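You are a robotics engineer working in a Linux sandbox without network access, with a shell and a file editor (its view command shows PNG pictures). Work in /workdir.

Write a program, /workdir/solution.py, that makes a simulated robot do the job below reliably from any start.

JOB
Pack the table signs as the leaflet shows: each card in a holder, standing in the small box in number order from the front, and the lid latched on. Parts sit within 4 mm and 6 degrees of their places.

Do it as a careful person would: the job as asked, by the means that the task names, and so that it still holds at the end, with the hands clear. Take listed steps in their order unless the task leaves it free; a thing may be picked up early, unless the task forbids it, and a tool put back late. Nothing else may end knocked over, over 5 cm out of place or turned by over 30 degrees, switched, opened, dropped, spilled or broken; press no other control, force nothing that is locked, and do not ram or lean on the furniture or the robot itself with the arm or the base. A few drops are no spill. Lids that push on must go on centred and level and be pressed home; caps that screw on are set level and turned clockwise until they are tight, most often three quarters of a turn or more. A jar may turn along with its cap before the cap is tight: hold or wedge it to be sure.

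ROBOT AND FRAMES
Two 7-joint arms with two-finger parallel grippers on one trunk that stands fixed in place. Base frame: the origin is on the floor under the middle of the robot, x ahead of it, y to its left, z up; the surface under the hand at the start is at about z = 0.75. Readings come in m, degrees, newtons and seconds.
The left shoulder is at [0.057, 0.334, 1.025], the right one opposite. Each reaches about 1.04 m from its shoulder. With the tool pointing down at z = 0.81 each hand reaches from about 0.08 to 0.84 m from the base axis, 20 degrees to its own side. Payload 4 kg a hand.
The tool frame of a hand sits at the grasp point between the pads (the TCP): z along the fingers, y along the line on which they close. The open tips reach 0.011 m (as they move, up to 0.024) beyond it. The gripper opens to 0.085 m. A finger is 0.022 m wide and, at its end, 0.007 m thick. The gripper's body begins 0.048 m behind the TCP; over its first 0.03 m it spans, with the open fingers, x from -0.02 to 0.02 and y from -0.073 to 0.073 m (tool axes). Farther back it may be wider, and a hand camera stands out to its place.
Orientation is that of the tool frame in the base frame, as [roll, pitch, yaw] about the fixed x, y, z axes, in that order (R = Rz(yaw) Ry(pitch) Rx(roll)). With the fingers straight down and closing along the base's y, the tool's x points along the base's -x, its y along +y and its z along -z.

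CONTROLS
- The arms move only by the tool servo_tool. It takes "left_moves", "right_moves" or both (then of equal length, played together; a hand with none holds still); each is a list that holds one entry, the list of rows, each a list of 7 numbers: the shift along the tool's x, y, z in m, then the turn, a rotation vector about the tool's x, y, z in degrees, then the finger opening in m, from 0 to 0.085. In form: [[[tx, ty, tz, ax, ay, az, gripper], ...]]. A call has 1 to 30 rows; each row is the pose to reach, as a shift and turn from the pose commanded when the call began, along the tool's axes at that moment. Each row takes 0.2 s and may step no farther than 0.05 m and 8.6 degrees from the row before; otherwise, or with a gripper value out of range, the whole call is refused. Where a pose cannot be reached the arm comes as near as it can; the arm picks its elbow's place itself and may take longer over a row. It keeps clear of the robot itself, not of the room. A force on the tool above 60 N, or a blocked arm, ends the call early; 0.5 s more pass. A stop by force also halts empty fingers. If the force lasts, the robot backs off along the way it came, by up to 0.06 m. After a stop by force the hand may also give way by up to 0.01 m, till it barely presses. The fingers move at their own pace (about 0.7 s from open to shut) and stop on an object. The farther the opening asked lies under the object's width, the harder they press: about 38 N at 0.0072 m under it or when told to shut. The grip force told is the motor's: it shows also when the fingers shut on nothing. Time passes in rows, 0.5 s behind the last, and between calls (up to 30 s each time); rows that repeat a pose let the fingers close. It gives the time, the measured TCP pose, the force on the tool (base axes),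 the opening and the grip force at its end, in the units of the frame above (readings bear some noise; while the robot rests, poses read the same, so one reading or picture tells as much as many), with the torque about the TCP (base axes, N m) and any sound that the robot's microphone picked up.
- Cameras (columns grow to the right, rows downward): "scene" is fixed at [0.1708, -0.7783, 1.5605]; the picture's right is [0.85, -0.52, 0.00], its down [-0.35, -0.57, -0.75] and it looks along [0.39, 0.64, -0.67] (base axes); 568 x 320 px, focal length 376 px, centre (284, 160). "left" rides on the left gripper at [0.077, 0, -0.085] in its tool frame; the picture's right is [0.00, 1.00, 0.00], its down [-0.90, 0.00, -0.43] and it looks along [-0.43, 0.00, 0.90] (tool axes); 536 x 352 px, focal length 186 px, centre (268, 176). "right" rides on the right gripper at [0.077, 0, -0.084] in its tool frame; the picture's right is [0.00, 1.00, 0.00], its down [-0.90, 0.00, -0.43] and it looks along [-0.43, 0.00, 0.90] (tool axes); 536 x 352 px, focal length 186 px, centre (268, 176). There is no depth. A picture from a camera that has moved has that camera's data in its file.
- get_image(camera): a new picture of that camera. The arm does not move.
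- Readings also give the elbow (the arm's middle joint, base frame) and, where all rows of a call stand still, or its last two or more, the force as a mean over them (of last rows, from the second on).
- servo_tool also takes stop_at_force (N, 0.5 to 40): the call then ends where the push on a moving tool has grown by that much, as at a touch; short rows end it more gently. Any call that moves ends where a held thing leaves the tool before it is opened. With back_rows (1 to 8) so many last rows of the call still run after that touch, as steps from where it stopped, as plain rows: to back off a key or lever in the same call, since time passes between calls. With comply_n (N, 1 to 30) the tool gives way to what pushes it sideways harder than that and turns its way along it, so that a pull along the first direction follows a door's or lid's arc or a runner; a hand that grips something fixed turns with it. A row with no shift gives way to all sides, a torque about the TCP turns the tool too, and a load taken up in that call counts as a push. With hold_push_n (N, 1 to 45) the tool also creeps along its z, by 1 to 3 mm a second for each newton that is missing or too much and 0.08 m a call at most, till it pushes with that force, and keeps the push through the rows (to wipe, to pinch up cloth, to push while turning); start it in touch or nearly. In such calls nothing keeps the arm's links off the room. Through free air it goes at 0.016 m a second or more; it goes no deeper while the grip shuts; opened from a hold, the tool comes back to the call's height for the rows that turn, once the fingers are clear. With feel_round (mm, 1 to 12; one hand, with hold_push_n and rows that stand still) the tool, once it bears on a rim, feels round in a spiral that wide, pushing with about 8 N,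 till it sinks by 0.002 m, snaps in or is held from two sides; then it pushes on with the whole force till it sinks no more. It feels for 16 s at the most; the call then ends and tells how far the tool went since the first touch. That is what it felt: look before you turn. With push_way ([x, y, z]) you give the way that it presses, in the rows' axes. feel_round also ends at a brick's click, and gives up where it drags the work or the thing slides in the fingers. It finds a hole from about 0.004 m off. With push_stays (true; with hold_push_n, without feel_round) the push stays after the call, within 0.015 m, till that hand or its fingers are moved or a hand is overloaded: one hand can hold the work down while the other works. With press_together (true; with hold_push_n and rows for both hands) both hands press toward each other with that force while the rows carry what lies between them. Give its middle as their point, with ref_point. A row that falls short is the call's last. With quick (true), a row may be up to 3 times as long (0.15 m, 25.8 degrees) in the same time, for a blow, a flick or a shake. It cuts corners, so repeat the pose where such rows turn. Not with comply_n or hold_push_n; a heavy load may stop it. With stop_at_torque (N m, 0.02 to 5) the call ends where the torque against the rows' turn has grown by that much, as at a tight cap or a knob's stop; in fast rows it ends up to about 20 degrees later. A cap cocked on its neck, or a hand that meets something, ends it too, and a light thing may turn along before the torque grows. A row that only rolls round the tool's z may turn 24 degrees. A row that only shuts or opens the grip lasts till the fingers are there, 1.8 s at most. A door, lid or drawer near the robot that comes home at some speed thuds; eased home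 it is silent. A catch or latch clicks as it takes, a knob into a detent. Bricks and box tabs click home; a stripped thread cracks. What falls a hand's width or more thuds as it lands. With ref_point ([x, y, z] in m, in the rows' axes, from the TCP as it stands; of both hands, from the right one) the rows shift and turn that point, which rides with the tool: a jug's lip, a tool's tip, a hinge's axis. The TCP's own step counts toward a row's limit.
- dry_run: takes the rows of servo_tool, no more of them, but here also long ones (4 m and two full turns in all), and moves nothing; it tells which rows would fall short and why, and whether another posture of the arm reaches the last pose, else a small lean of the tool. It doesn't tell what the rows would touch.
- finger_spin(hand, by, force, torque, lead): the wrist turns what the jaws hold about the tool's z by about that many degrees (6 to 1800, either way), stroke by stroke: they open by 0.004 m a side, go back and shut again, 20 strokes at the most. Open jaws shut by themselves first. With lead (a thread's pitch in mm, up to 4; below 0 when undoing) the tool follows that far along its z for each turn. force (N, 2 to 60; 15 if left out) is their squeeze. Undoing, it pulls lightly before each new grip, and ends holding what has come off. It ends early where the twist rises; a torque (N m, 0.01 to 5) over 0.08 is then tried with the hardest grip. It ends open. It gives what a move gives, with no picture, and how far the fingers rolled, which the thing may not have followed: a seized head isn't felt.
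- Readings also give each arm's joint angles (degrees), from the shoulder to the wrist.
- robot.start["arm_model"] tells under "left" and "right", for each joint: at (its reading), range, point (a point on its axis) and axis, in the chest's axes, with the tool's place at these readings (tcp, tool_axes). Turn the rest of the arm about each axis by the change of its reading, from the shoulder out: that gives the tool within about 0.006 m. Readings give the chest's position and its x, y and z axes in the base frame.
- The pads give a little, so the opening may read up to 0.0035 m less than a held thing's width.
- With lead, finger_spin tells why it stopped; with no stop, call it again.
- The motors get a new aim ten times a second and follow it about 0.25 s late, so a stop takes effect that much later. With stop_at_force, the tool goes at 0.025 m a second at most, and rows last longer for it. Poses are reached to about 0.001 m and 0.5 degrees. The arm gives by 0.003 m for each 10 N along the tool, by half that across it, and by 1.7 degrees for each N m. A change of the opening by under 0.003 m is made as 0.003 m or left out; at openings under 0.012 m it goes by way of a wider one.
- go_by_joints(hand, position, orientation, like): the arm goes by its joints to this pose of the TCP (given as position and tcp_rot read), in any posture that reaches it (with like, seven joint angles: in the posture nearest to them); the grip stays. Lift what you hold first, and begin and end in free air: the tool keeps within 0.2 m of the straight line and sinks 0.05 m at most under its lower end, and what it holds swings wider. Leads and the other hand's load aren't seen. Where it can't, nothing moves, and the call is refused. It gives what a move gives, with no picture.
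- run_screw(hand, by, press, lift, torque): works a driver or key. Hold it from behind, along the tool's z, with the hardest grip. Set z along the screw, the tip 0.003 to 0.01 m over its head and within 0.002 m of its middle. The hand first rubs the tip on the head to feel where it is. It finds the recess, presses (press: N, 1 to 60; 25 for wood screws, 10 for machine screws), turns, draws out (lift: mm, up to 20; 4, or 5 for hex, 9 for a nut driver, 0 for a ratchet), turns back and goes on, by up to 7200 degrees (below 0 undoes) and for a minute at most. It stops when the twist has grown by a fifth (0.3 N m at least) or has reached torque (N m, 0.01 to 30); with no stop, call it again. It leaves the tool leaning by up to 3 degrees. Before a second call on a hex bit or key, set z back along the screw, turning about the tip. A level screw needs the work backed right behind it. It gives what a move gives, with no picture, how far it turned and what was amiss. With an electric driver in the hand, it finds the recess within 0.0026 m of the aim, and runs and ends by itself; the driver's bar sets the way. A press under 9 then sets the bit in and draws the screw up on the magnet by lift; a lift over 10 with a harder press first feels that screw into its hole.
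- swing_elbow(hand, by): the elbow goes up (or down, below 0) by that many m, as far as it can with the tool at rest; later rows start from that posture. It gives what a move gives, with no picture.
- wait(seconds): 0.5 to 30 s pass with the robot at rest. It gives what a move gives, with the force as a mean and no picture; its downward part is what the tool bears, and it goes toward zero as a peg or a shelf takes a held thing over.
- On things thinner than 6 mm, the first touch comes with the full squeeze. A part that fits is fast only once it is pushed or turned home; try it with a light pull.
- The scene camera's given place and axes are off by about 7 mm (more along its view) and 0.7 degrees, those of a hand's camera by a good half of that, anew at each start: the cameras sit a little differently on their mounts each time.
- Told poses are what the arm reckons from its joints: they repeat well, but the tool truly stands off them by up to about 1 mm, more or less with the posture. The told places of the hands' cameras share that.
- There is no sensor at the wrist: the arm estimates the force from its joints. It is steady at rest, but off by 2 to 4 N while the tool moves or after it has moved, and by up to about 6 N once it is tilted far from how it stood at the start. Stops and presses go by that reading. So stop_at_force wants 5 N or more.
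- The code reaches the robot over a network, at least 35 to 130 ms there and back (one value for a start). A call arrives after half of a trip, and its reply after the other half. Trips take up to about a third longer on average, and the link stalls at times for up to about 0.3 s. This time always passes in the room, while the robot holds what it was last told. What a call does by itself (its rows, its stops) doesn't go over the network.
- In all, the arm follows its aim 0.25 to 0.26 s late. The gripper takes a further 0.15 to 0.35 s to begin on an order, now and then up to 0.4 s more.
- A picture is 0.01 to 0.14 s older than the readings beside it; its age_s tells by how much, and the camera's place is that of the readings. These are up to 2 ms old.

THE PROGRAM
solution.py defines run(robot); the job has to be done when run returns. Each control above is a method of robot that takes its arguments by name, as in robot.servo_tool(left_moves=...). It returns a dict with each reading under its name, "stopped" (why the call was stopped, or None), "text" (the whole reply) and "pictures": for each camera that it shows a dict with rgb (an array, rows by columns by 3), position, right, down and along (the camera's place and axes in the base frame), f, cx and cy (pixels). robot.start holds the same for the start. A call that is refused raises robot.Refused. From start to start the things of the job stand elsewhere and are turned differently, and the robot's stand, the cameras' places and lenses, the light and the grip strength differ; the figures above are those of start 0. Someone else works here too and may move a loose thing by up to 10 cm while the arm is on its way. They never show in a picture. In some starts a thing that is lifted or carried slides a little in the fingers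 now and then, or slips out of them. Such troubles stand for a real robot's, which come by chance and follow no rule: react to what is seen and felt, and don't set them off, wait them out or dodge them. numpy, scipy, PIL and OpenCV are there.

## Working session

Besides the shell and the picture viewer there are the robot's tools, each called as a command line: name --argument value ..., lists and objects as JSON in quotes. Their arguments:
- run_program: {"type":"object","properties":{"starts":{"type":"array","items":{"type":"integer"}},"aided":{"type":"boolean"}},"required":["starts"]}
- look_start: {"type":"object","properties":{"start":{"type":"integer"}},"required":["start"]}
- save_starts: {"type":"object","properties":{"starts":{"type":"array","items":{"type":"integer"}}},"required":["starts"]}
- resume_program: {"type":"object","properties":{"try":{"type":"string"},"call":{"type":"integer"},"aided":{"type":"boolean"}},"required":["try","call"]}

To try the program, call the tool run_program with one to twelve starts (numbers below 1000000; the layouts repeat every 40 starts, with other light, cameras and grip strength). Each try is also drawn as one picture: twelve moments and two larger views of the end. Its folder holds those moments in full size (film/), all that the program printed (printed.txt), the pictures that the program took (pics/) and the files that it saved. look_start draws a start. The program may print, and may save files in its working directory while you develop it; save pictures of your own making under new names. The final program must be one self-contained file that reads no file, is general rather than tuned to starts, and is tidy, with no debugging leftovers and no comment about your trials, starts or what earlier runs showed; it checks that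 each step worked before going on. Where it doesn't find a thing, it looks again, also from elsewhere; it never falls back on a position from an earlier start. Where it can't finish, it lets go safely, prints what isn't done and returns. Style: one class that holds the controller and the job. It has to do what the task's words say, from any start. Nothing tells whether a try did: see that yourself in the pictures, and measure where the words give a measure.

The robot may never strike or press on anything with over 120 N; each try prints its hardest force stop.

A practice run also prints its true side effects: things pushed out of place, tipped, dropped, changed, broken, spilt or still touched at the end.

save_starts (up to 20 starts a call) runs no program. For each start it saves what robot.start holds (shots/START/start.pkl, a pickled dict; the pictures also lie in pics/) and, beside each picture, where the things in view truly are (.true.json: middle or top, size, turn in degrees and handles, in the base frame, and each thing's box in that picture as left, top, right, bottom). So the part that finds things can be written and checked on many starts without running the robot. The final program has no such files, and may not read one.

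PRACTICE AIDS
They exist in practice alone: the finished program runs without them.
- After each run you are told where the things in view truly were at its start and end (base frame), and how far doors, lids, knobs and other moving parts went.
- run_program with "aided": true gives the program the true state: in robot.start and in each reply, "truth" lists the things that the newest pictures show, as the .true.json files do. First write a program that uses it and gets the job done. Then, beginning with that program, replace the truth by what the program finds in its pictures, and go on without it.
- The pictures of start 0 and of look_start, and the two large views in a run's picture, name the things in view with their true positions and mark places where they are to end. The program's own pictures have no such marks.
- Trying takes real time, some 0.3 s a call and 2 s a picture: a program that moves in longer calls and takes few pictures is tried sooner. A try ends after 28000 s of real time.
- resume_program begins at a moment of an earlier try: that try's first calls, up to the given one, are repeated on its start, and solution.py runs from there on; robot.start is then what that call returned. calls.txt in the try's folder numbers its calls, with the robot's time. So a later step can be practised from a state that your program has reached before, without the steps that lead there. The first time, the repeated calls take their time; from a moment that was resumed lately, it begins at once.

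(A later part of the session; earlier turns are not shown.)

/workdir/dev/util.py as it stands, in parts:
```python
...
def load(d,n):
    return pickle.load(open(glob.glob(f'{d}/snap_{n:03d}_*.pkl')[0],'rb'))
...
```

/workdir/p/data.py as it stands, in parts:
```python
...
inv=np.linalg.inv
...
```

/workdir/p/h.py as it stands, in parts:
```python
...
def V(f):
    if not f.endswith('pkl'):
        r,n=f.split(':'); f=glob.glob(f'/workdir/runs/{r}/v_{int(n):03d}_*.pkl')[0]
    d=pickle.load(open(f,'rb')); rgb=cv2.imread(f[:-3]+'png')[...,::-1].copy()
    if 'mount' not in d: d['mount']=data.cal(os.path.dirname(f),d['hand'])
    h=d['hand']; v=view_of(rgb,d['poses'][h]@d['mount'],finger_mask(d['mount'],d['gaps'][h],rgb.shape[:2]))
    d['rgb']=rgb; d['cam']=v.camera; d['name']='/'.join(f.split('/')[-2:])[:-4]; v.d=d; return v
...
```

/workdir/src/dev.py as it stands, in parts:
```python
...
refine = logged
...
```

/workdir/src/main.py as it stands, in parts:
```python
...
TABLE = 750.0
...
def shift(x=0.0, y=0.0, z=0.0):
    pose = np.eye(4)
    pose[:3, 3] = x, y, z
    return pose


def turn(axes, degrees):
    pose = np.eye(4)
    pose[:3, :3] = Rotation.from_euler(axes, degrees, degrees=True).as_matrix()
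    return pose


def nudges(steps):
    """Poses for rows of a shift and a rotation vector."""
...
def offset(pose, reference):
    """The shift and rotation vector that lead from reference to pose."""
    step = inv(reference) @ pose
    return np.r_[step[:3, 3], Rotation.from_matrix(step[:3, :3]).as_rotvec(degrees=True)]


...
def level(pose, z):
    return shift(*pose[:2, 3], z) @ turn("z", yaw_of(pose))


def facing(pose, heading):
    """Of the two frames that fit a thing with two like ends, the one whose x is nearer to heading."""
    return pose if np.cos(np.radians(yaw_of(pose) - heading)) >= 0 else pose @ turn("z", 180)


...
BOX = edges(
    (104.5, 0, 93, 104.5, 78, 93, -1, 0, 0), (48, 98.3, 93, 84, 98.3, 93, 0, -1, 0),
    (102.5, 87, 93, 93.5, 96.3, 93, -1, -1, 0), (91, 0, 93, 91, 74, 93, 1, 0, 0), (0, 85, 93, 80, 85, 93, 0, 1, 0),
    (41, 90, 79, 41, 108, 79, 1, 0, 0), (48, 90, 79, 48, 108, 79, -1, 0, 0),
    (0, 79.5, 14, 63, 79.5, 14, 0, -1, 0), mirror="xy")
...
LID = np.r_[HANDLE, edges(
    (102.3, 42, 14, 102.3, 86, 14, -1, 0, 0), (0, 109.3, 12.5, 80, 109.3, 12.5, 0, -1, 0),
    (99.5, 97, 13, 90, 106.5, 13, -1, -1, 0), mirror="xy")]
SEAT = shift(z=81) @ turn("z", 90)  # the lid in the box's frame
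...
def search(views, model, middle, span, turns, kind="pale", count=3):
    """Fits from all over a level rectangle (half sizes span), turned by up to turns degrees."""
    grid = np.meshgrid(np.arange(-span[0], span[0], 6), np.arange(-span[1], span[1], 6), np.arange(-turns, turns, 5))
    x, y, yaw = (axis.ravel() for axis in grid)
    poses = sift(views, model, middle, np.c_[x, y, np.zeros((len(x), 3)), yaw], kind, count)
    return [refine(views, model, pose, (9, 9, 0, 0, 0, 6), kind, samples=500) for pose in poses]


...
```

View /workdir/v/a.png

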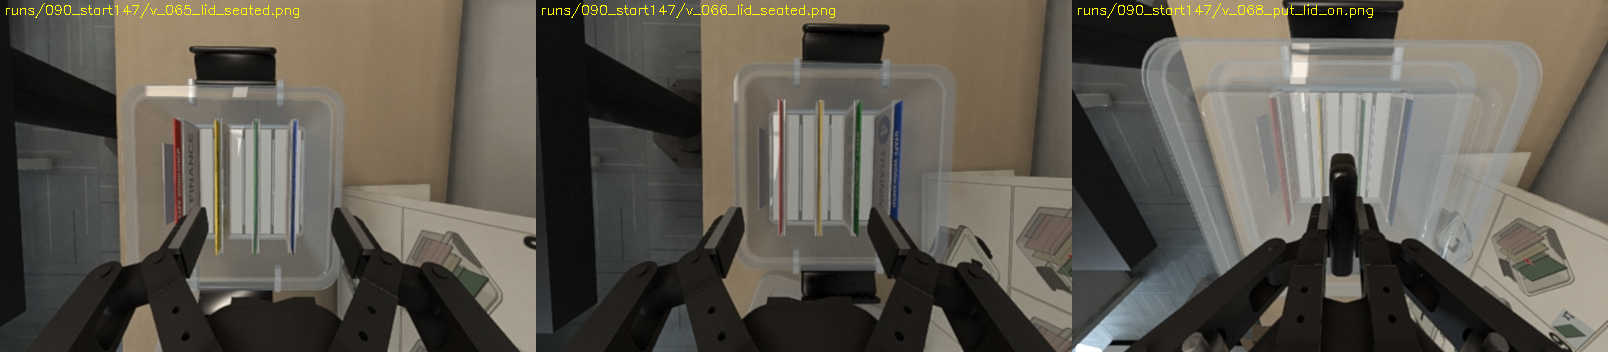

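```bash
cd /workdir; grep -h "set down" runs/091_start147/log.txt | tr -s ' ' | tr '\n' ' '; echo; cat > p/l3.py <<'E'
from h import *
import re
rows=[]
for d in sorted(sum((glob.glob(f'/workdir/runs/{r}*') for r in sys.argv[1:]),[])):
    if d.endswith(('090_start147','090_start148')): continue
    fs=sorted(glob.glob(d+'/v_*.pkl')); put=[i for i,f in enumerate(fs) if 'put_lid_on' in f]
    if not put: continue
    put=put[-1]
    L=open(d+'/log.txt').read().split('\n'); k=[i for i,l in enumerate(L) if 'put_lid_on    LID' in l][-1]
    sd=[*map(float,re.search(r'\[(.*?)\]',[l for l in L[k:] if 'set down' in l][0]).group(1).split())]
    D=pickle.load(open(fs[put+1],'rb')); T=D['truth']; used=D['box']
    b=[t for t in T if 'small clear' in t['name']][0]; l=[t for t in T if 'lid w' in t['name']][0]
    B=facing(shift(*np.multiply(b['centre'],1000))@turn('z',b['yaw']+90),0)
    o=(inv(B)@np.r_[np.multiply(l['centre'],1000),1])[:2]
    told=used@SEAT@nudges([sd])[0]@inv(SEAT)
    right=[V(f) for f in [f for f in fs[:put] if 'lid_seated' in f][-2:]]
    left=[v for v in (V(f) for f in [f for f in fs[:put] if 'latch_raised' in f][-8:]) if v.d['hand']=='left'][-2:]
    lid=[V(fs[put])]
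    row=[]
    for views in (lid,right,right+lid,right+left,right+left+lid):
        e=refine(views,BOX,level(used,TABLE),(3,3,4,0,0,1.5))[0]
        p=offset(told,e); row+=[*(o-p[:2]),offset(e,used)[5]]
    rows.append(row)
R=np.array(rows); np.set_printoptions(precision=2)
for k,n in enumerate('lid right right+lid right+left all'.split()): print(f'{n:11s}',R[:,3*k:3*k+3].mean(0),R[:,3*k:3*k+3].std(0))
E
cd p; python l3.py 073 074 090
```

```text
 set down [ 0.4 -0.3 -0.3 -0. 0.1 -0. ]  set down [-0.2 0.4 -0.3 0.2 0. -0. ]  set down [ 0.9 0.2 -0.3 -0.1 -0. -0. ]  set down [ 0.2 -0.8 -0.2 -0.1 -0. -0. ]  set down [ 0.2 0.3 -0.4 -0.1 -0. 0.5]  set down [-0.7 -0.4 -0.5 0.1 -0.1 -0. ]  set down [-0. -0.6 -0.3 0.1 -0.1 -0. ]  set down [ 0.2 0.2 -0.2 -0.2 -0. -0. ]  set down [-0.6 0.1 -0.5 -0.2 -0. -0. ]  set down [ 0.5 -0.9 -0.8 -0.1 0.1 -0. ] 
lid         [-0.43 -0.96  0.  ] [0.82 0.84 0.02]
right       [-0.47 -0.34  0.03] [0.68 0.78 0.12]
right+lid   [-0.45 -0.44  0.  ] [0.68 0.77 0.1 ]
right+left  [-0.6  -0.18 -0.02] [0.76 0.91 0.15]
all         [-0.57 -0.26 -0.04] [0.74 0.9  0.15]
```

```bash
cd /workdir; wc -l src/main.py; grep -n "^    def \|^def \|^class " src/main.py
```

```text
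1311 src/main.py
39:def shift(x=0.0, y=0.0, z=0.0):
45:def turn(axes, degrees):
51:def nudges(steps):
60:def offset(pose, reference):
66:def apart(pose, other):
70:def yaw_of(pose):
74:def level(pose, z):
78:def facing(pose, heading):
83:def tool(heading=0.0, lean=0.0):
88:def pinch(height, lean, along=0.0):
93:def attitude(pose):
101:def from_attitude(values):
105:def reckon(arm, joints):
115:def stretch(hand, pose):
120:def reaches(hand, *poses):
124:def strain(hand, pose):
136:def within_reach(hand, pose):
143:def gripper_balls(opening):
153:def clearance(balls, blocks, *poses):
167:def edges(*lines, mirror="", spacing=15.0):
182:def placed(model, pose):
230:def outline(camera, corners, shape, zoom=1):
237:def finger_mask(mount, gap, shape):
249:def view_of(rgb, camera, clear):
253:def shade(view, kind):
267:def without(view, model, poses):
278:def slopes(view, kind, blur):
287:def responses(view, model, poses, kind, blur):
300:def score(views, model, poses, kind, blur):
306:def match(views, model, pose, kind="pale"):
312:def first(entry):
316:def best(fits):
320:def refine(views, model, pose, spread, kind="pale", samples=1500, rounds=12, prior=0.002):
334:def sift(views, model, middle, steps, kind, count):
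348:def search(views, model, middle, span, turns, kind="pale", count=3):
356:def search_askew(views, model, middle, span, turns, heading=0, kind="pale"):
372:def locate(views, model, guess, least, name, kind="pale", fine=(3, 3, 4, 0, 0, 1.5)):
380:def calibrate(rgb):
389:def latch_angle(view, box, hand):
395:    def darkness(angle):
401:def require(condition, trouble):
406:class Packer:
409:    def __init__(self, robot):
434:    def note(self, reply):
439:    def pose(self, hand):
442:    def gap(self, hand):
445:    def force(self, hand):
448:    def look(self, hand):
458:    def path(self, hand, poses, step):
471:    def play(self, paths, pressing=False, **options):
493:    def settle(self, hand, goal, stopped, pressing):
505:    def move(self, hand, *poses, step=40, **options):
508:    def fingers(self, hand, opening):
512:    def rise(self, hand, height, **options):
516:    def travel(self, hand, pose, opening=OPEN):
527:    def home(self, hand):
539:    def park(self, hand):
544:    def grasp(self, hand, thing, width, slack=0):
555:    def carried(self, hand):
558:    def release(self, hand, opening, back):
563:    def approach(self, hand, *poses, step=12):
570:    def carry(self, hand, *poses, step=30, **options):
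574:    def set_down(self, hand, place):
579:    def put_back(self, hand):
587:    def seat(self, hand, place):
600:    def survey(self):
624:    def missing(self):
628:    def unexplained(self, views):
633:    def add_holders(self, views, candidates):
647:    def find_holders(self):
660:    def fallen_holders(self, views):
669:    def leans(self, holder):
673:    def find_box(self, views):
676:    def inspect(self, hand):
689:    def seated(self):
692:    def obstacles(self):
701:    def lane(self):
706:    def free_spot(self, hand, grip, retake=True):
721:    def plan_rescue(self, thing, grips, width):
734:    def rescue(self, thing, plan, width, model=None, aside=0):
748:    def bay(self, colour):
751:    def bay_entry(self, colour):
756:    def reaches_bay(self, hand, colour, grip):
761:    def holder_way(holder, grip, roll):
767:    def plan_holder(self, holder, colour):
784:    def take_holder(self, colour):
802:    def holder_grips(holder):
811:    def lift_holder(self, hand, guess, grip, roll):
827:    def glide(self, hand):
839:    def put_aside(self, hand):
849:    def enter_bay(self, hand, colour):
864:    def fill_bay(self, colour):
876:    def check_bays(self):
885:    def bay_filled(self, colour):
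891:    def mouth(self, hand, colour):
895:    def reaches_mouth(self, hand, colour, grip):
899:    def showing(self, hand):
904:    def see_flat(self, hand, colour, guess):
912:    def rub(self, hand, opening, poses):
926:    def plan_stroke(self, start, end, leans):
937:    def drag_card(self, start, end):
942:    def rake(self, card):
956:    def turn_card(self, flat, twist):
966:    def edge_grip(card):
970:    def plan_edge(self, flat):
983:    def take_flat_card(self, colour, flat):
1012:    def find_card(self, colour):
1021:    def lay_down(self, hand):
1031:    def take_askew_card(self, colour, card):
1046:    def take_card(self, colour):
1076:    def measure_card(self, hand, colour):
1088:    def hand_over(self, giver):
1101:    def insert_card(self, colour):
1127:    def card_seated(self, colour):
1136:    def beside(self, hand, y, z):
1141:    def under_latch(angle, radius):
1146:    def see_latch(self, hand):
1154:    def latch_raised(self, hand):
1158:    def set_latch(self, hand):
1167:    def raise_latch(self, hand):
1178:    def lid_seat(self):
1181:    def find_lid(self):
1192:    def take_lid(self):
1207:    def put_lid_on(self):
1222:    def lid_seated(self):
1233:    def latches_shut(self):
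1237:    def shut_latches(self):
1259:    def persist(self, done, act, *what):
1278:    def undone(self, steps):
1282:    def filling(self):
1288:    def closing(self):
1294:    def run(self):
1310:def run(robot):
```

```bash
cd /workdir; sed -n 1,230p src/main.py
```

```text
"""Packs the four table signs into the small box in number order and latches the lid on.

Lengths are in millimetres, angles in degrees, and poses are 4 x 4 matrices in the base frame. A thing's frame lies
in the middle of its foot, z up. Things are found by fitting models of their edges to the hand cameras' pictures.
"""
from contextlib import suppress
from itertools import cycle, product, takewhile
from types import SimpleNamespace

import cv2
import numpy as np
from numpy.linalg import inv, norm
from scipy.spatial import ConvexHull
from scipy.spatial.transform import Rotation

SIDE = {"left": 1, "right": -1}
OTHER = {"left": "right", "right": "left"}
TABLE = 750.0
CLEAR = 925.0  # a hand travels with its TCP at least this high
OPEN = 85.0
TIP = 24.0  # how far the shut fingers reach beyond the TCP
REACH = (303.0, 722.0)  # from the shoulder to the wrist
POSTURE = (0, 8, 0, 92, 0, 55, 0)  # the joint angles from which an arm works
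FOCAL, CENTRE = 186.2, (267.5, 175.5)
ATTEMPTS = 10

BAYS = {"red": -61.5, "yellow": -20.5, "green": 20.5, "blue": 61.5}  # cards 1 to 4, from the front of the box
CARD_GRIPS = (  # for a fallen card: cost, then height, lean and place along it of the fingertips
    (0, 48, 25, -45), (8, 48, 0, -55), (10, 56, 20, -50), (15, 56, 0, -55), (25, 63, 0, -55), (20, 30, 40, -60),
    (20, 18, 50, -60), (20, 18, 65, -58), (20, 54, 45, -54), (30, 52, 70, -54), (30, 50, 90, -54), (30, 35, 90, -54))
VIEWPOINTS = (  # place, heading and lean of the left hand; the right one mirrors them
    ((505, 350, 1060, 0, 22), (505, 130, 1060, 0, 35)), ((570, 330, 1050, -20, 30), (540, 130, 1020, -15, 25)),
    ((500, 400, 1045, -60, 35), (520, 170, 1020, -40, 35)))


# Geometry


def shift(x=0.0, y=0.0, z=0.0):
    pose = np.eye(4)
    pose[:3, 3] = x, y, z
    return pose


def turn(axes, degrees):
    pose = np.eye(4)
    pose[:3, :3] = Rotation.from_euler(axes, degrees, degrees=True).as_matrix()
    return pose


def nudges(steps):
    """Poses for rows of a shift and a rotation vector."""
    steps = np.array(steps, float)
    poses = np.tile(np.eye(4), (len(steps), 1, 1))
    poses[:, :3, 3] = steps[:, :3]
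    poses[:, :3, :3] = Rotation.from_rotvec(steps[:, 3:], degrees=True).as_matrix()
    return poses


def offset(pose, reference):
    """The shift and rotation vector that lead from reference to pose."""
    step = inv(reference) @ pose
    return np.r_[step[:3, 3], Rotation.from_matrix(step[:3, :3]).as_rotvec(degrees=True)]


def apart(pose, other):
    return norm((pose - other)[:3, 3])


def yaw_of(pose):
    return np.degrees(np.arctan2(pose[1, 0], pose[0, 0]))


def level(pose, z):
    return shift(*pose[:2, 3], z) @ turn("z", yaw_of(pose))


def facing(pose, heading):
    """Of the two frames that fit a thing with two like ends, the one whose x is nearer to heading."""
    return pose if np.cos(np.radians(yaw_of(pose) - heading)) >= 0 else pose @ turn("z", 180)


def tool(heading=0.0, lean=0.0):
    """The tool pointing down with its camera toward heading, the fingers leaning that way."""
    return turn("ZY", (heading, -lean)) @ turn("x", 180)


def pinch(height, lean, along=0.0):
    """The tool, in a thing's frame, with the shut fingertips at this height on the thing's xz plane."""
    return shift(along, 0, height) @ tool(0, lean) @ shift(z=-TIP)


def attitude(pose):
    """A tool pose as place, tilt and heading: blending these never winds the wrist the wrong way round."""
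    rotation = Rotation.from_matrix(pose[:3, :3] * (1, -1, -1))
    heading = 2 * np.degrees(np.arctan2(*rotation.as_quat(canonical=True)[2:]))
    tilt = (Rotation.from_euler("z", -heading, degrees=True) * rotation).as_rotvec(degrees=True)
    return np.r_[pose[:3, 3], tilt[:2], heading]


def from_attitude(values):
    return shift(*values[:3]) @ turn("z", values[5]) @ nudges([(0, 0, 0, *values[3:5], 0)])[0] @ tool()


def reckon(arm, joints):
    """Where the tool stands at these joint angles."""
    pose = shift(z=1025)
    for at, point, axis, angle in zip(arm["at"], np.multiply(arm["point"], 1000), arm["axis"], joints):
        pose = pose @ shift(*point) @ nudges([(0, 0, 0, *np.multiply(axis, angle - at))])[0] @ shift(*-point)
    end = shift(*np.multiply(arm["tcp"], 1000))
    end[:3, :3] = np.transpose(arm["tool_axes"])
    return pose @ end


def stretch(hand, pose):
    """The way from the shoulder to the wrist."""
    return (pose @ (0, 0, -309.5, 1))[:3] - (60, 330 * SIDE[hand], 1025)


def reaches(hand, *poses):
    return all(REACH[0] <= norm(stretch(hand, pose)) <= REACH[1] for pose in poses)


def strain(hand, pose):
    """How awkward a pose of the tool is for the arm."""
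    *_, sideways, forward, heading = attitude(pose)
    x, y, _ = stretch(hand, pose)
    across = np.degrees(np.arctan2(-SIDE[hand] * y, x))
    outward = 110 if np.hypot(sideways, forward) < 45 else 20
    if not (reaches(hand, pose) and across < 69 and -150 < SIDE[hand] * heading < outward
            and pose[0, 2] > -0.6 and pose[2, 2] < -0.3):
        return np.inf
    return 0.5 * np.hypot(sideways, forward + 10) + 0.1 * abs(heading + 45 * SIDE[hand]) + max(0, across - 55)


def within_reach(hand, pose):
    """The nearest pose at the same height that the hand reaches."""
    x, y, z = stretch(hand, pose)
    scale = np.sqrt(np.clip(x * x + y * y + z * z, REACH[0] ** 2, REACH[1] ** 2) - z * z) / np.hypot(x, y) - 1
    return shift(x * scale, y * scale) @ pose


def gripper_balls(opening):
    """Balls (middle, radius) that cover the gripper, its camera and the wrist."""
    half = opening / 2
    finger = [(x, half + y, z, radius) for x in (-5, 5) for y, z, radius in ((4, 19, 6), (7, 8, 8), (10, -6, 10))]
    balls = np.array(finger + [(0, 20 + half, -27, 16), (0, 36 + 0.7 * half, -45, 18), (0, 50 + 0.4 * half, -62, 18),
                               (-42, 0, -95, 23), (85, 0, -100, 24), (58, 30, -152, 26), (0, 0, -120, 42),
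                               (0, 0, -180, 42), (0, 0, -240, 45), (0, 0, -310, 55)])
    return np.r_[balls, balls * (1, -1, 1, 1)]


def clearance(balls, blocks, *poses):
    """The least room between blocks (frame, half sizes) and balls that ride through these poses."""
    frames, sizes = map(np.array, zip(*blocks))
    relative = inv(frames) @ np.array(poses)[:, None]
    beyond = np.abs(relative[..., :3, :3] @ balls[:, :3].T + relative[..., :3, 3:]) - sizes[..., None]
    return (norm(np.maximum(beyond, 0), axis=-2) + np.minimum(beyond.max(-2), 0) - balls[:, 3]).min()


HOLDER_BALLS = np.array([(x, 0, z, radius) for x in range(-60, 61, 15) for z, radius in ((5, 20), (50, 14))])


# Vision


def edges(*lines, mirror="", spacing=15.0):
    """A model: probes (point, direction, normal) along lines given as start, end and the way to the lighter side."""
    probes = []
    for line in lines:
        start, end, light = np.reshape(line, (3, 3)).astype(float)
        count = 3 + int(norm(end - start) / spacing)
        probes += [(start + (end - start) * (k + 0.5) / count, end - start, light) for k in range(count)]
    probes = np.array(probes)
    for axis in mirror:
        probes = np.r_[probes, probes * [-1 if name == axis else 1 for name in "xyz"]]
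    normals = np.cross(probes[:, 1], probes[:, 2])
    probes[:, 2] = normals / norm(normals, axis=1, keepdims=True)
    return np.dstack([probes, np.tile((1, 0, 0), (len(probes), 1))]).astype(np.float32)


def placed(model, pose):
    return model @ pose.T.astype(np.float32)


FINGERS = edges(
    (9.8, -46.5, 8.7, 9.6, -43.3, 9.0, 1, 0, 0), (6.6, -42.7, 10.8, -5.3, -42.7, 10.9, 0, 1, 0),
    (-10.9, -42.6, -0.1, -11.0, -42.7, -22.9, 0, 1, 0), (6.7, -56.0, -22.7, 6.7, -55.9, -1.5, 1, -1, 0),
    (6.8, -66.2, -33.0, 6.7, -61.0, -31.1, 1, 0, 1), (12.0, -71.3, -59.5, 11.6, -74.2, -39.0, 1, -1, 0),
    (-12.0, -61.9, -41.7, -11.9, -60.7, -50.7, -1, 1, 0), (17.0, -33.9, -62.2, 16.8, -40.3, -54.7, 0, -1, -1),
    (16.4, -31.8, -46.4, 16.6, -21.7, -58.2, 0, 1, 1), (9.7, -14.1, -48.3, 9.7, -7.5, -48.4, 0, 0, 1),
    (9.7, -5.8, -49.0, 9.7, -1.7, -50.1, 0, 0, 1), mirror="y", spacing=4)
BOX = edges(
    (104.5, 0, 93, 104.5, 78, 93, -1, 0, 0), (48, 98.3, 93, 84, 98.3, 93, 0, -1, 0),
    (102.5, 87, 93, 93.5, 96.3, 93, -1, -1, 0), (91, 0, 93, 91, 74, 93, 1, 0, 0), (0, 85, 93, 80, 85, 93, 0, 1, 0),
    (41, 90, 79, 41, 108, 79, 1, 0, 0), (48, 90, 79, 48, 108, 79, -1, 0, 0),
    (0, 79.5, 14, 63, 79.5, 14, 0, -1, 0), mirror="xy")
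RIBS = edges(*((x, 0, z, x, 70, z, 1, 0, 0) for x, z in ((0, 14), (41, 14), (82, 14), (82, 4))), mirror="xy", spacing=9)
HANDLE = edges(
    (0, 7.8, 32, 36, 7.8, 32, 0, 1, 0), (41, 0, 35.5, 41, 4, 35.5, 1, 0, 0), (41, 0, 9.5, 41, 4, 9.5, 1, 0, 0),
    mirror="xy")
LID = np.r_[HANDLE, edges(
    (102.3, 42, 14, 102.3, 86, 14, -1, 0, 0), (0, 109.3, 12.5, 80, 109.3, 12.5, 0, -1, 0),
    (99.5, 97, 13, 90, 106.5, 13, -1, -1, 0), mirror="xy")]
SEAT = shift(z=81) @ turn("z", 90)  # the lid in the box's frame
SHUT_BOX = placed(LID, SEAT)
HOLDER_OUTLINE = edges(
    (0, 18.3, 4, 73, 18.3, 4, 0, -1, 0), (74, 0, 4.5, 74, 17, 4.5, -1, 0, 0), (0, 4.5, 62, 73, 4.5, 62, 0, -1, 0),
    (74.3, 0, 10, 74.3, 0, 58, -1, 0, 0), (74.5, 0, 62, 74.5, 3.5, 62, -1, 0, 0), mirror="xy")
HOLDER = np.r_[HOLDER_OUTLINE, edges((0, 2.5, 62, 73, 2.5, 62, 0, 1, 0), mirror="xy")]
HOLDER_SIDE = edges(
    (0, 0, 63.5, 73, 0, 63.5, 0, 0, -1), (74.8, 3, 8, 74.8, 3, 60, -1, 0, 0), (0, 18, -0.8, 73, 18, -0.8, 0, 0, 1),
    (0, 18, 5.2, 73, 18, 5.2, 0, 0, -1), (74.5, 4, 2.5, 74.5, 17, 2.5, -1, 0, 0), mirror="x")
TOPPLED = shift(0, 30, 18.6) @ turn("x", 104)  # a holder on its side, in a level frame
TIPPED = shift(y=-18) @ turn("x", 30) @ shift(y=18)  # a holder on the edge of its foot, from where it rights itself
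CARD_HEADER = edges(
    (0, 0, 70.3, 69, 0, 70.3, 0, 0, -1), (0, 0, 56, 69, 0, 56, 0, 0, 1), (70, 0, 57, 70, 0, 69, -1, 0, 0), mirror="x")
CARD_TOP = np.r_[CARD_HEADER, edges(
    (0, 1.1, 70, 69, 1.1, 70, 0, -1, 0), (70, 0, 70, 70, 0.5, 70, -1, 0, 0), mirror="xy")]
CARD_FACE = np.r_[CARD_HEADER, edges(
    (0, 0, 4.7, 69, 0, 4.7, 0, 0, -1), (0, 0, -0.2, 69, 0, -0.2, 0, 0, 1), (70, 0, 1, 70, 0, 4, -1, 0, 0), mirror="x")]
LYING = shift(35, 0, 1) @ turn("z", -90) @ turn("x", 90)  # a card in a level frame whose x runs from header to foot
CARD_FLAT = placed(CARD_FACE, LYING)
EDGE = edges((0, 0, 0, 0, 300, 0, 1, 0, 0), mirror="y", spacing=8)
LATCH_CORNERS = np.array([(38.5, -3, -1.5), (38.5, 2.5, -1.5), (37.5, -13, 29), (39, -1.5, 31), (21, 13, 23)])

random = np.random.default_rng(0)


def outline(camera, corners, shape, zoom=1):
```

```bash
cd /workdir; sed -n 400,600p src/main.py
```

```text
def require(condition, trouble):
    if not condition:
        raise RuntimeError(trouble)


class Packer:
    """The controller and the job. A step that goes wrong raises RuntimeError and is tried again after a new look."""

    def __init__(self, robot):
        self.robot = robot
        self.state = dict(robot.start)
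        self.mount = {hand: calibrate(robot.start["pictures"][hand]["rgb"]) for hand in SIDE}
        self.aim = {hand: self.pose(hand) for hand in SIDE}
        self.opening = dict.fromkeys(SIDE, OPEN)
        self.held = {}  # for a hand that holds something, that thing's pose in the tool frame
        self.origin = {}  # and where that thing was taken
        self.cramped = set()  # the hands whose arm fell short in its present posture
        self.clicks = 0
        self.attempt = 0  # at the present step
        self.headroom = 0  # extra height while something that has fallen may stick up
        self.viewpoints = cycle(VIEWPOINTS)
        self.overview = []
        self.inspection = {}  # views into the box since the hands last moved
        self.box = None
        self.covered = False  # whether the lid is known to sit on the box
        self.edge = None  # the table's front edge, x pointing onto the table
        self.holders = []
        self.cards = {}  # the cards that stand in the rack
        self.slots = {}  # the holders that stand in their bays, in the box's frame
        self.latches = {}  # how far the latch on each hand's side stands open

    # Readings and motion

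    def note(self, reply):
        self.state.update(reply)
        self.clicks += reply["text"].count("click")
        return reply

    def pose(self, hand):
        return shift(*np.multiply(self.state[hand + "_position"], 1000)) @ turn("xyz", self.state[hand + "_tcp_rot"])

    def gap(self, hand):
        return self.state[hand + "_finger_gap"] * 1000

    def force(self, hand):
        return np.array(self.state[hand + "_force"])

    def look(self, hand):
        """A picture taken with the hand at rest."""
        for _ in range(3):
            before = self.pose(hand)
            rgb = self.note(self.robot.get_image(camera=hand))["pictures"][hand]["rgb"]
            if norm(offset(self.pose(hand), before) * (1, 1, 1, 3, 3, 3)) < 0.8:
                break
        clear = finger_mask(self.mount[hand], self.gap(hand), rgb.shape[:2])
        return view_of(rgb, self.pose(hand) @ self.mount[hand], clear)

    def path(self, hand, poses, step):
        """Poses, one for each row, that lead from the hand's aim through the given ones."""
        rows = [self.aim[hand]]
        for pose in poses:
            start, end = attitude(rows[-1]), attitude(pose)
            count = int(max(norm((end - start)[:3]) / step, norm((end - start)[3:]) / 6)) + 1
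            for count in range(count, 4 * count + 4):
                leg = [within_reach(hand, from_attitude(values)) for values in np.linspace(start, end, count + 1)[1:]]
                if max(map(apart, rows[-1:] + leg, leg)) < 48:
                    break
            rows += leg
        return rows[1:]

    def play(self, paths, pressing=False, **options):
        """Runs hands through paths of equal length; False if a touch that was to be expected ended them."""
        for row in range(0, max(map(len, paths.values())), 30):
            moves = {}
            for hand, poses in paths.items():
                steps = np.array([offset(pose, self.aim[hand]) for pose in poses[row:row + 30]])
                rows = np.c_[steps[:, :3] / 1000, steps[:, 3:], np.full(len(steps), self.opening[hand] / 1000)]
                moves[hand + "_moves"] = [rows.tolist()]
            self.inspection = {}
            stopped = self.note(self.robot.servo_tool(**moves, **options))["stopped"]
            for hand, poses in paths.items():
                self.settle(hand, poses[row:row + 30][-1], stopped, pressing)
            for hand in list(self.held):
                if self.gap(hand) < 0.6:
                    del self.held[hand]
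                    self.opening[hand], self.headroom = 14, 45
                    raise RuntimeError(f"the {hand} hand lost what it held")
            if stopped:
                require(pressing or "stop_at_force" in options, stopped)
                return False
        return True

    def settle(self, hand, goal, stopped, pressing):
        """Keeps track of the pose commanded, from which the next call's rows count."""
        if not (stopped or pressing) and apart(self.pose(hand), goal) > 3:
            self.note(self.robot.wait(seconds=0.5))
        miss = offset(self.pose(hand), goal)
        pressing = pressing or norm(self.force(hand)) > 10
        share = 1.0 if stopped else 0.0 if pressing else 1.0 if norm(miss[:3]) > 3 else 0.3
        self.aim[hand] = goal @ nudges([miss * share])[0]
        if not (stopped or pressing) and norm(miss[:3]) > 20:
            self.cramped.add(hand)
            raise RuntimeError(f"the {hand} arm fell short")

    def move(self, hand, *poses, step=40, **options):
        return self.play({hand: self.path(hand, poses, step)}, **options)

    def fingers(self, hand, opening):
        self.opening[hand] = opening
        self.play({hand: [self.aim[hand]]}, pressing=True)

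    def rise(self, hand, height, **options):
        if self.aim[hand][2, 3] < height - 10:
            self.move(hand, shift(z=height - self.aim[hand][2, 3]) @ self.aim[hand], step=30, **options)

    def travel(self, hand, pose, opening=OPEN):
        """Goes up, across and down to pose, or as near to it as the hand reaches."""
        height = CLEAR + self.headroom + 20 * (hand in self.held)
        self.rise(hand, height - 15, pressing=hand in self.cramped)
        swing, lift, *_, wrist, _ = self.state[hand + "_joint angles"]
        if hand in self.cramped or abs(swing) > 110 or lift < -3 or wrist < -45:
            self.home(hand)
        if hand not in self.held:
            self.opening[hand] = opening
        self.move(hand, *(shift(z=max(0, height - end[2, 3])) @ end for end in (self.aim[hand], pose)), pose)

    def home(self, hand):
        """Brings the arm into its working posture, in short hops of the joints."""
        self.rise(hand, 1040, pressing=True)
        for joints in np.linspace(self.state[hand + "_joint angles"], POSTURE, 5)[1:]:
            pose = reckon(self.robot.start["arm_model"][hand], joints)
            angles = Rotation.from_matrix(pose[:3, :3]).as_euler("xyz", degrees=True)
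            with suppress(self.robot.Refused):
                self.note(self.robot.go_by_joints(hand=hand, position=(pose[:3, 3] / 1000).tolist(),
                                                  orientation=angles.tolist(), like=joints.tolist()))
        self.aim[hand] = self.pose(hand)
        self.cramped.discard(hand)

    def park(self, hand):
        pose = shift(440, 490 * SIDE[hand], 1010) @ tool(-30 * SIDE[hand], 10)
        if apart(self.aim[hand], pose) > 5:
            self.travel(hand, pose)

    def grasp(self, hand, thing, width, slack=0):
        """Shuts the fingers on a thing of this width that stands at this pose; one that is cocked reads wider."""
        self.fingers(hand, 0)
        if not 0.9 * width - 0.6 < self.gap(hand) < 1.1 * width + 0.6 + slack:
            self.fingers(hand, width + 12)
            self.move(hand, self.aim[hand] @ shift(z=-40), step=15)
            raise RuntimeError(f"the {hand} hand did not get a proper grip")
        self.origin[hand] = thing
        self.held[hand] = inv(self.pose(hand)) @ thing
        self.held[hand][1, 3] *= abs(self.held[hand][1, 1]) < 0.5  # the fingers centre what they hold upright

    def carried(self, hand):
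        return self.pose(hand) @ self.held[hand]

    def release(self, hand, opening, back):
        del self.held[hand]
        self.fingers(hand, opening)
        self.move(hand, self.aim[hand] @ shift(z=-back), step=15)

    def approach(self, hand, *poses, step=12):
        """Goes on gently; on a touch it backs off and the step has failed."""
        start = self.aim[hand]
        if not self.move(hand, *poses, step=step, stop_at_force=10):
            self.move(hand, start, step=15)
            raise RuntimeError(f"something is in the way of the {hand} hand")

    def carry(self, hand, *poses, step=30, **options):
        """Moves the held thing through these poses."""
        return self.move(hand, *(pose @ inv(self.held[hand]) for pose in poses), step=step, **options)

    def set_down(self, hand, place):
        """Lowers the held thing till it touches; tells how far over its place it then should be."""
        self.carry(hand, shift(z=-10) @ place, step=5, stop_at_force=6)
        return (self.carried(hand) - place)[2, 3]

    def put_back(self, hand):
        """Lowers the held thing where it was taken, till it touches, and leaves it there."""
        place = self.origin[hand]
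        self.park(OTHER[hand])
        self.travel(hand, shift(z=40) @ place @ inv(self.held[hand]))
        self.set_down(hand, shift(z=TABLE - place[2, 3]) @ place)
        self.release(hand, self.gap(hand) + 12, 40)

    def seat(self, hand, place):
        """Sets the held thing into a snug place, feeling round if it lands on an edge; True if it went in."""
        height = self.set_down(hand, place)
        if not 7 < height < 19:
            return height <= 7
        self.move(hand, shift(z=4) @ self.aim[hand])
        self.play({hand: [self.aim[hand]] * 3}, pressing=True, hold_push_n=8, feel_round=6,
                  push_way=(-self.aim[hand][2, :3]).tolist())
        self.aim[hand] = self.pose(hand)
        return (self.carried(hand) - place)[2, 3] < height - 6

    # Looking

    def survey(self):
```

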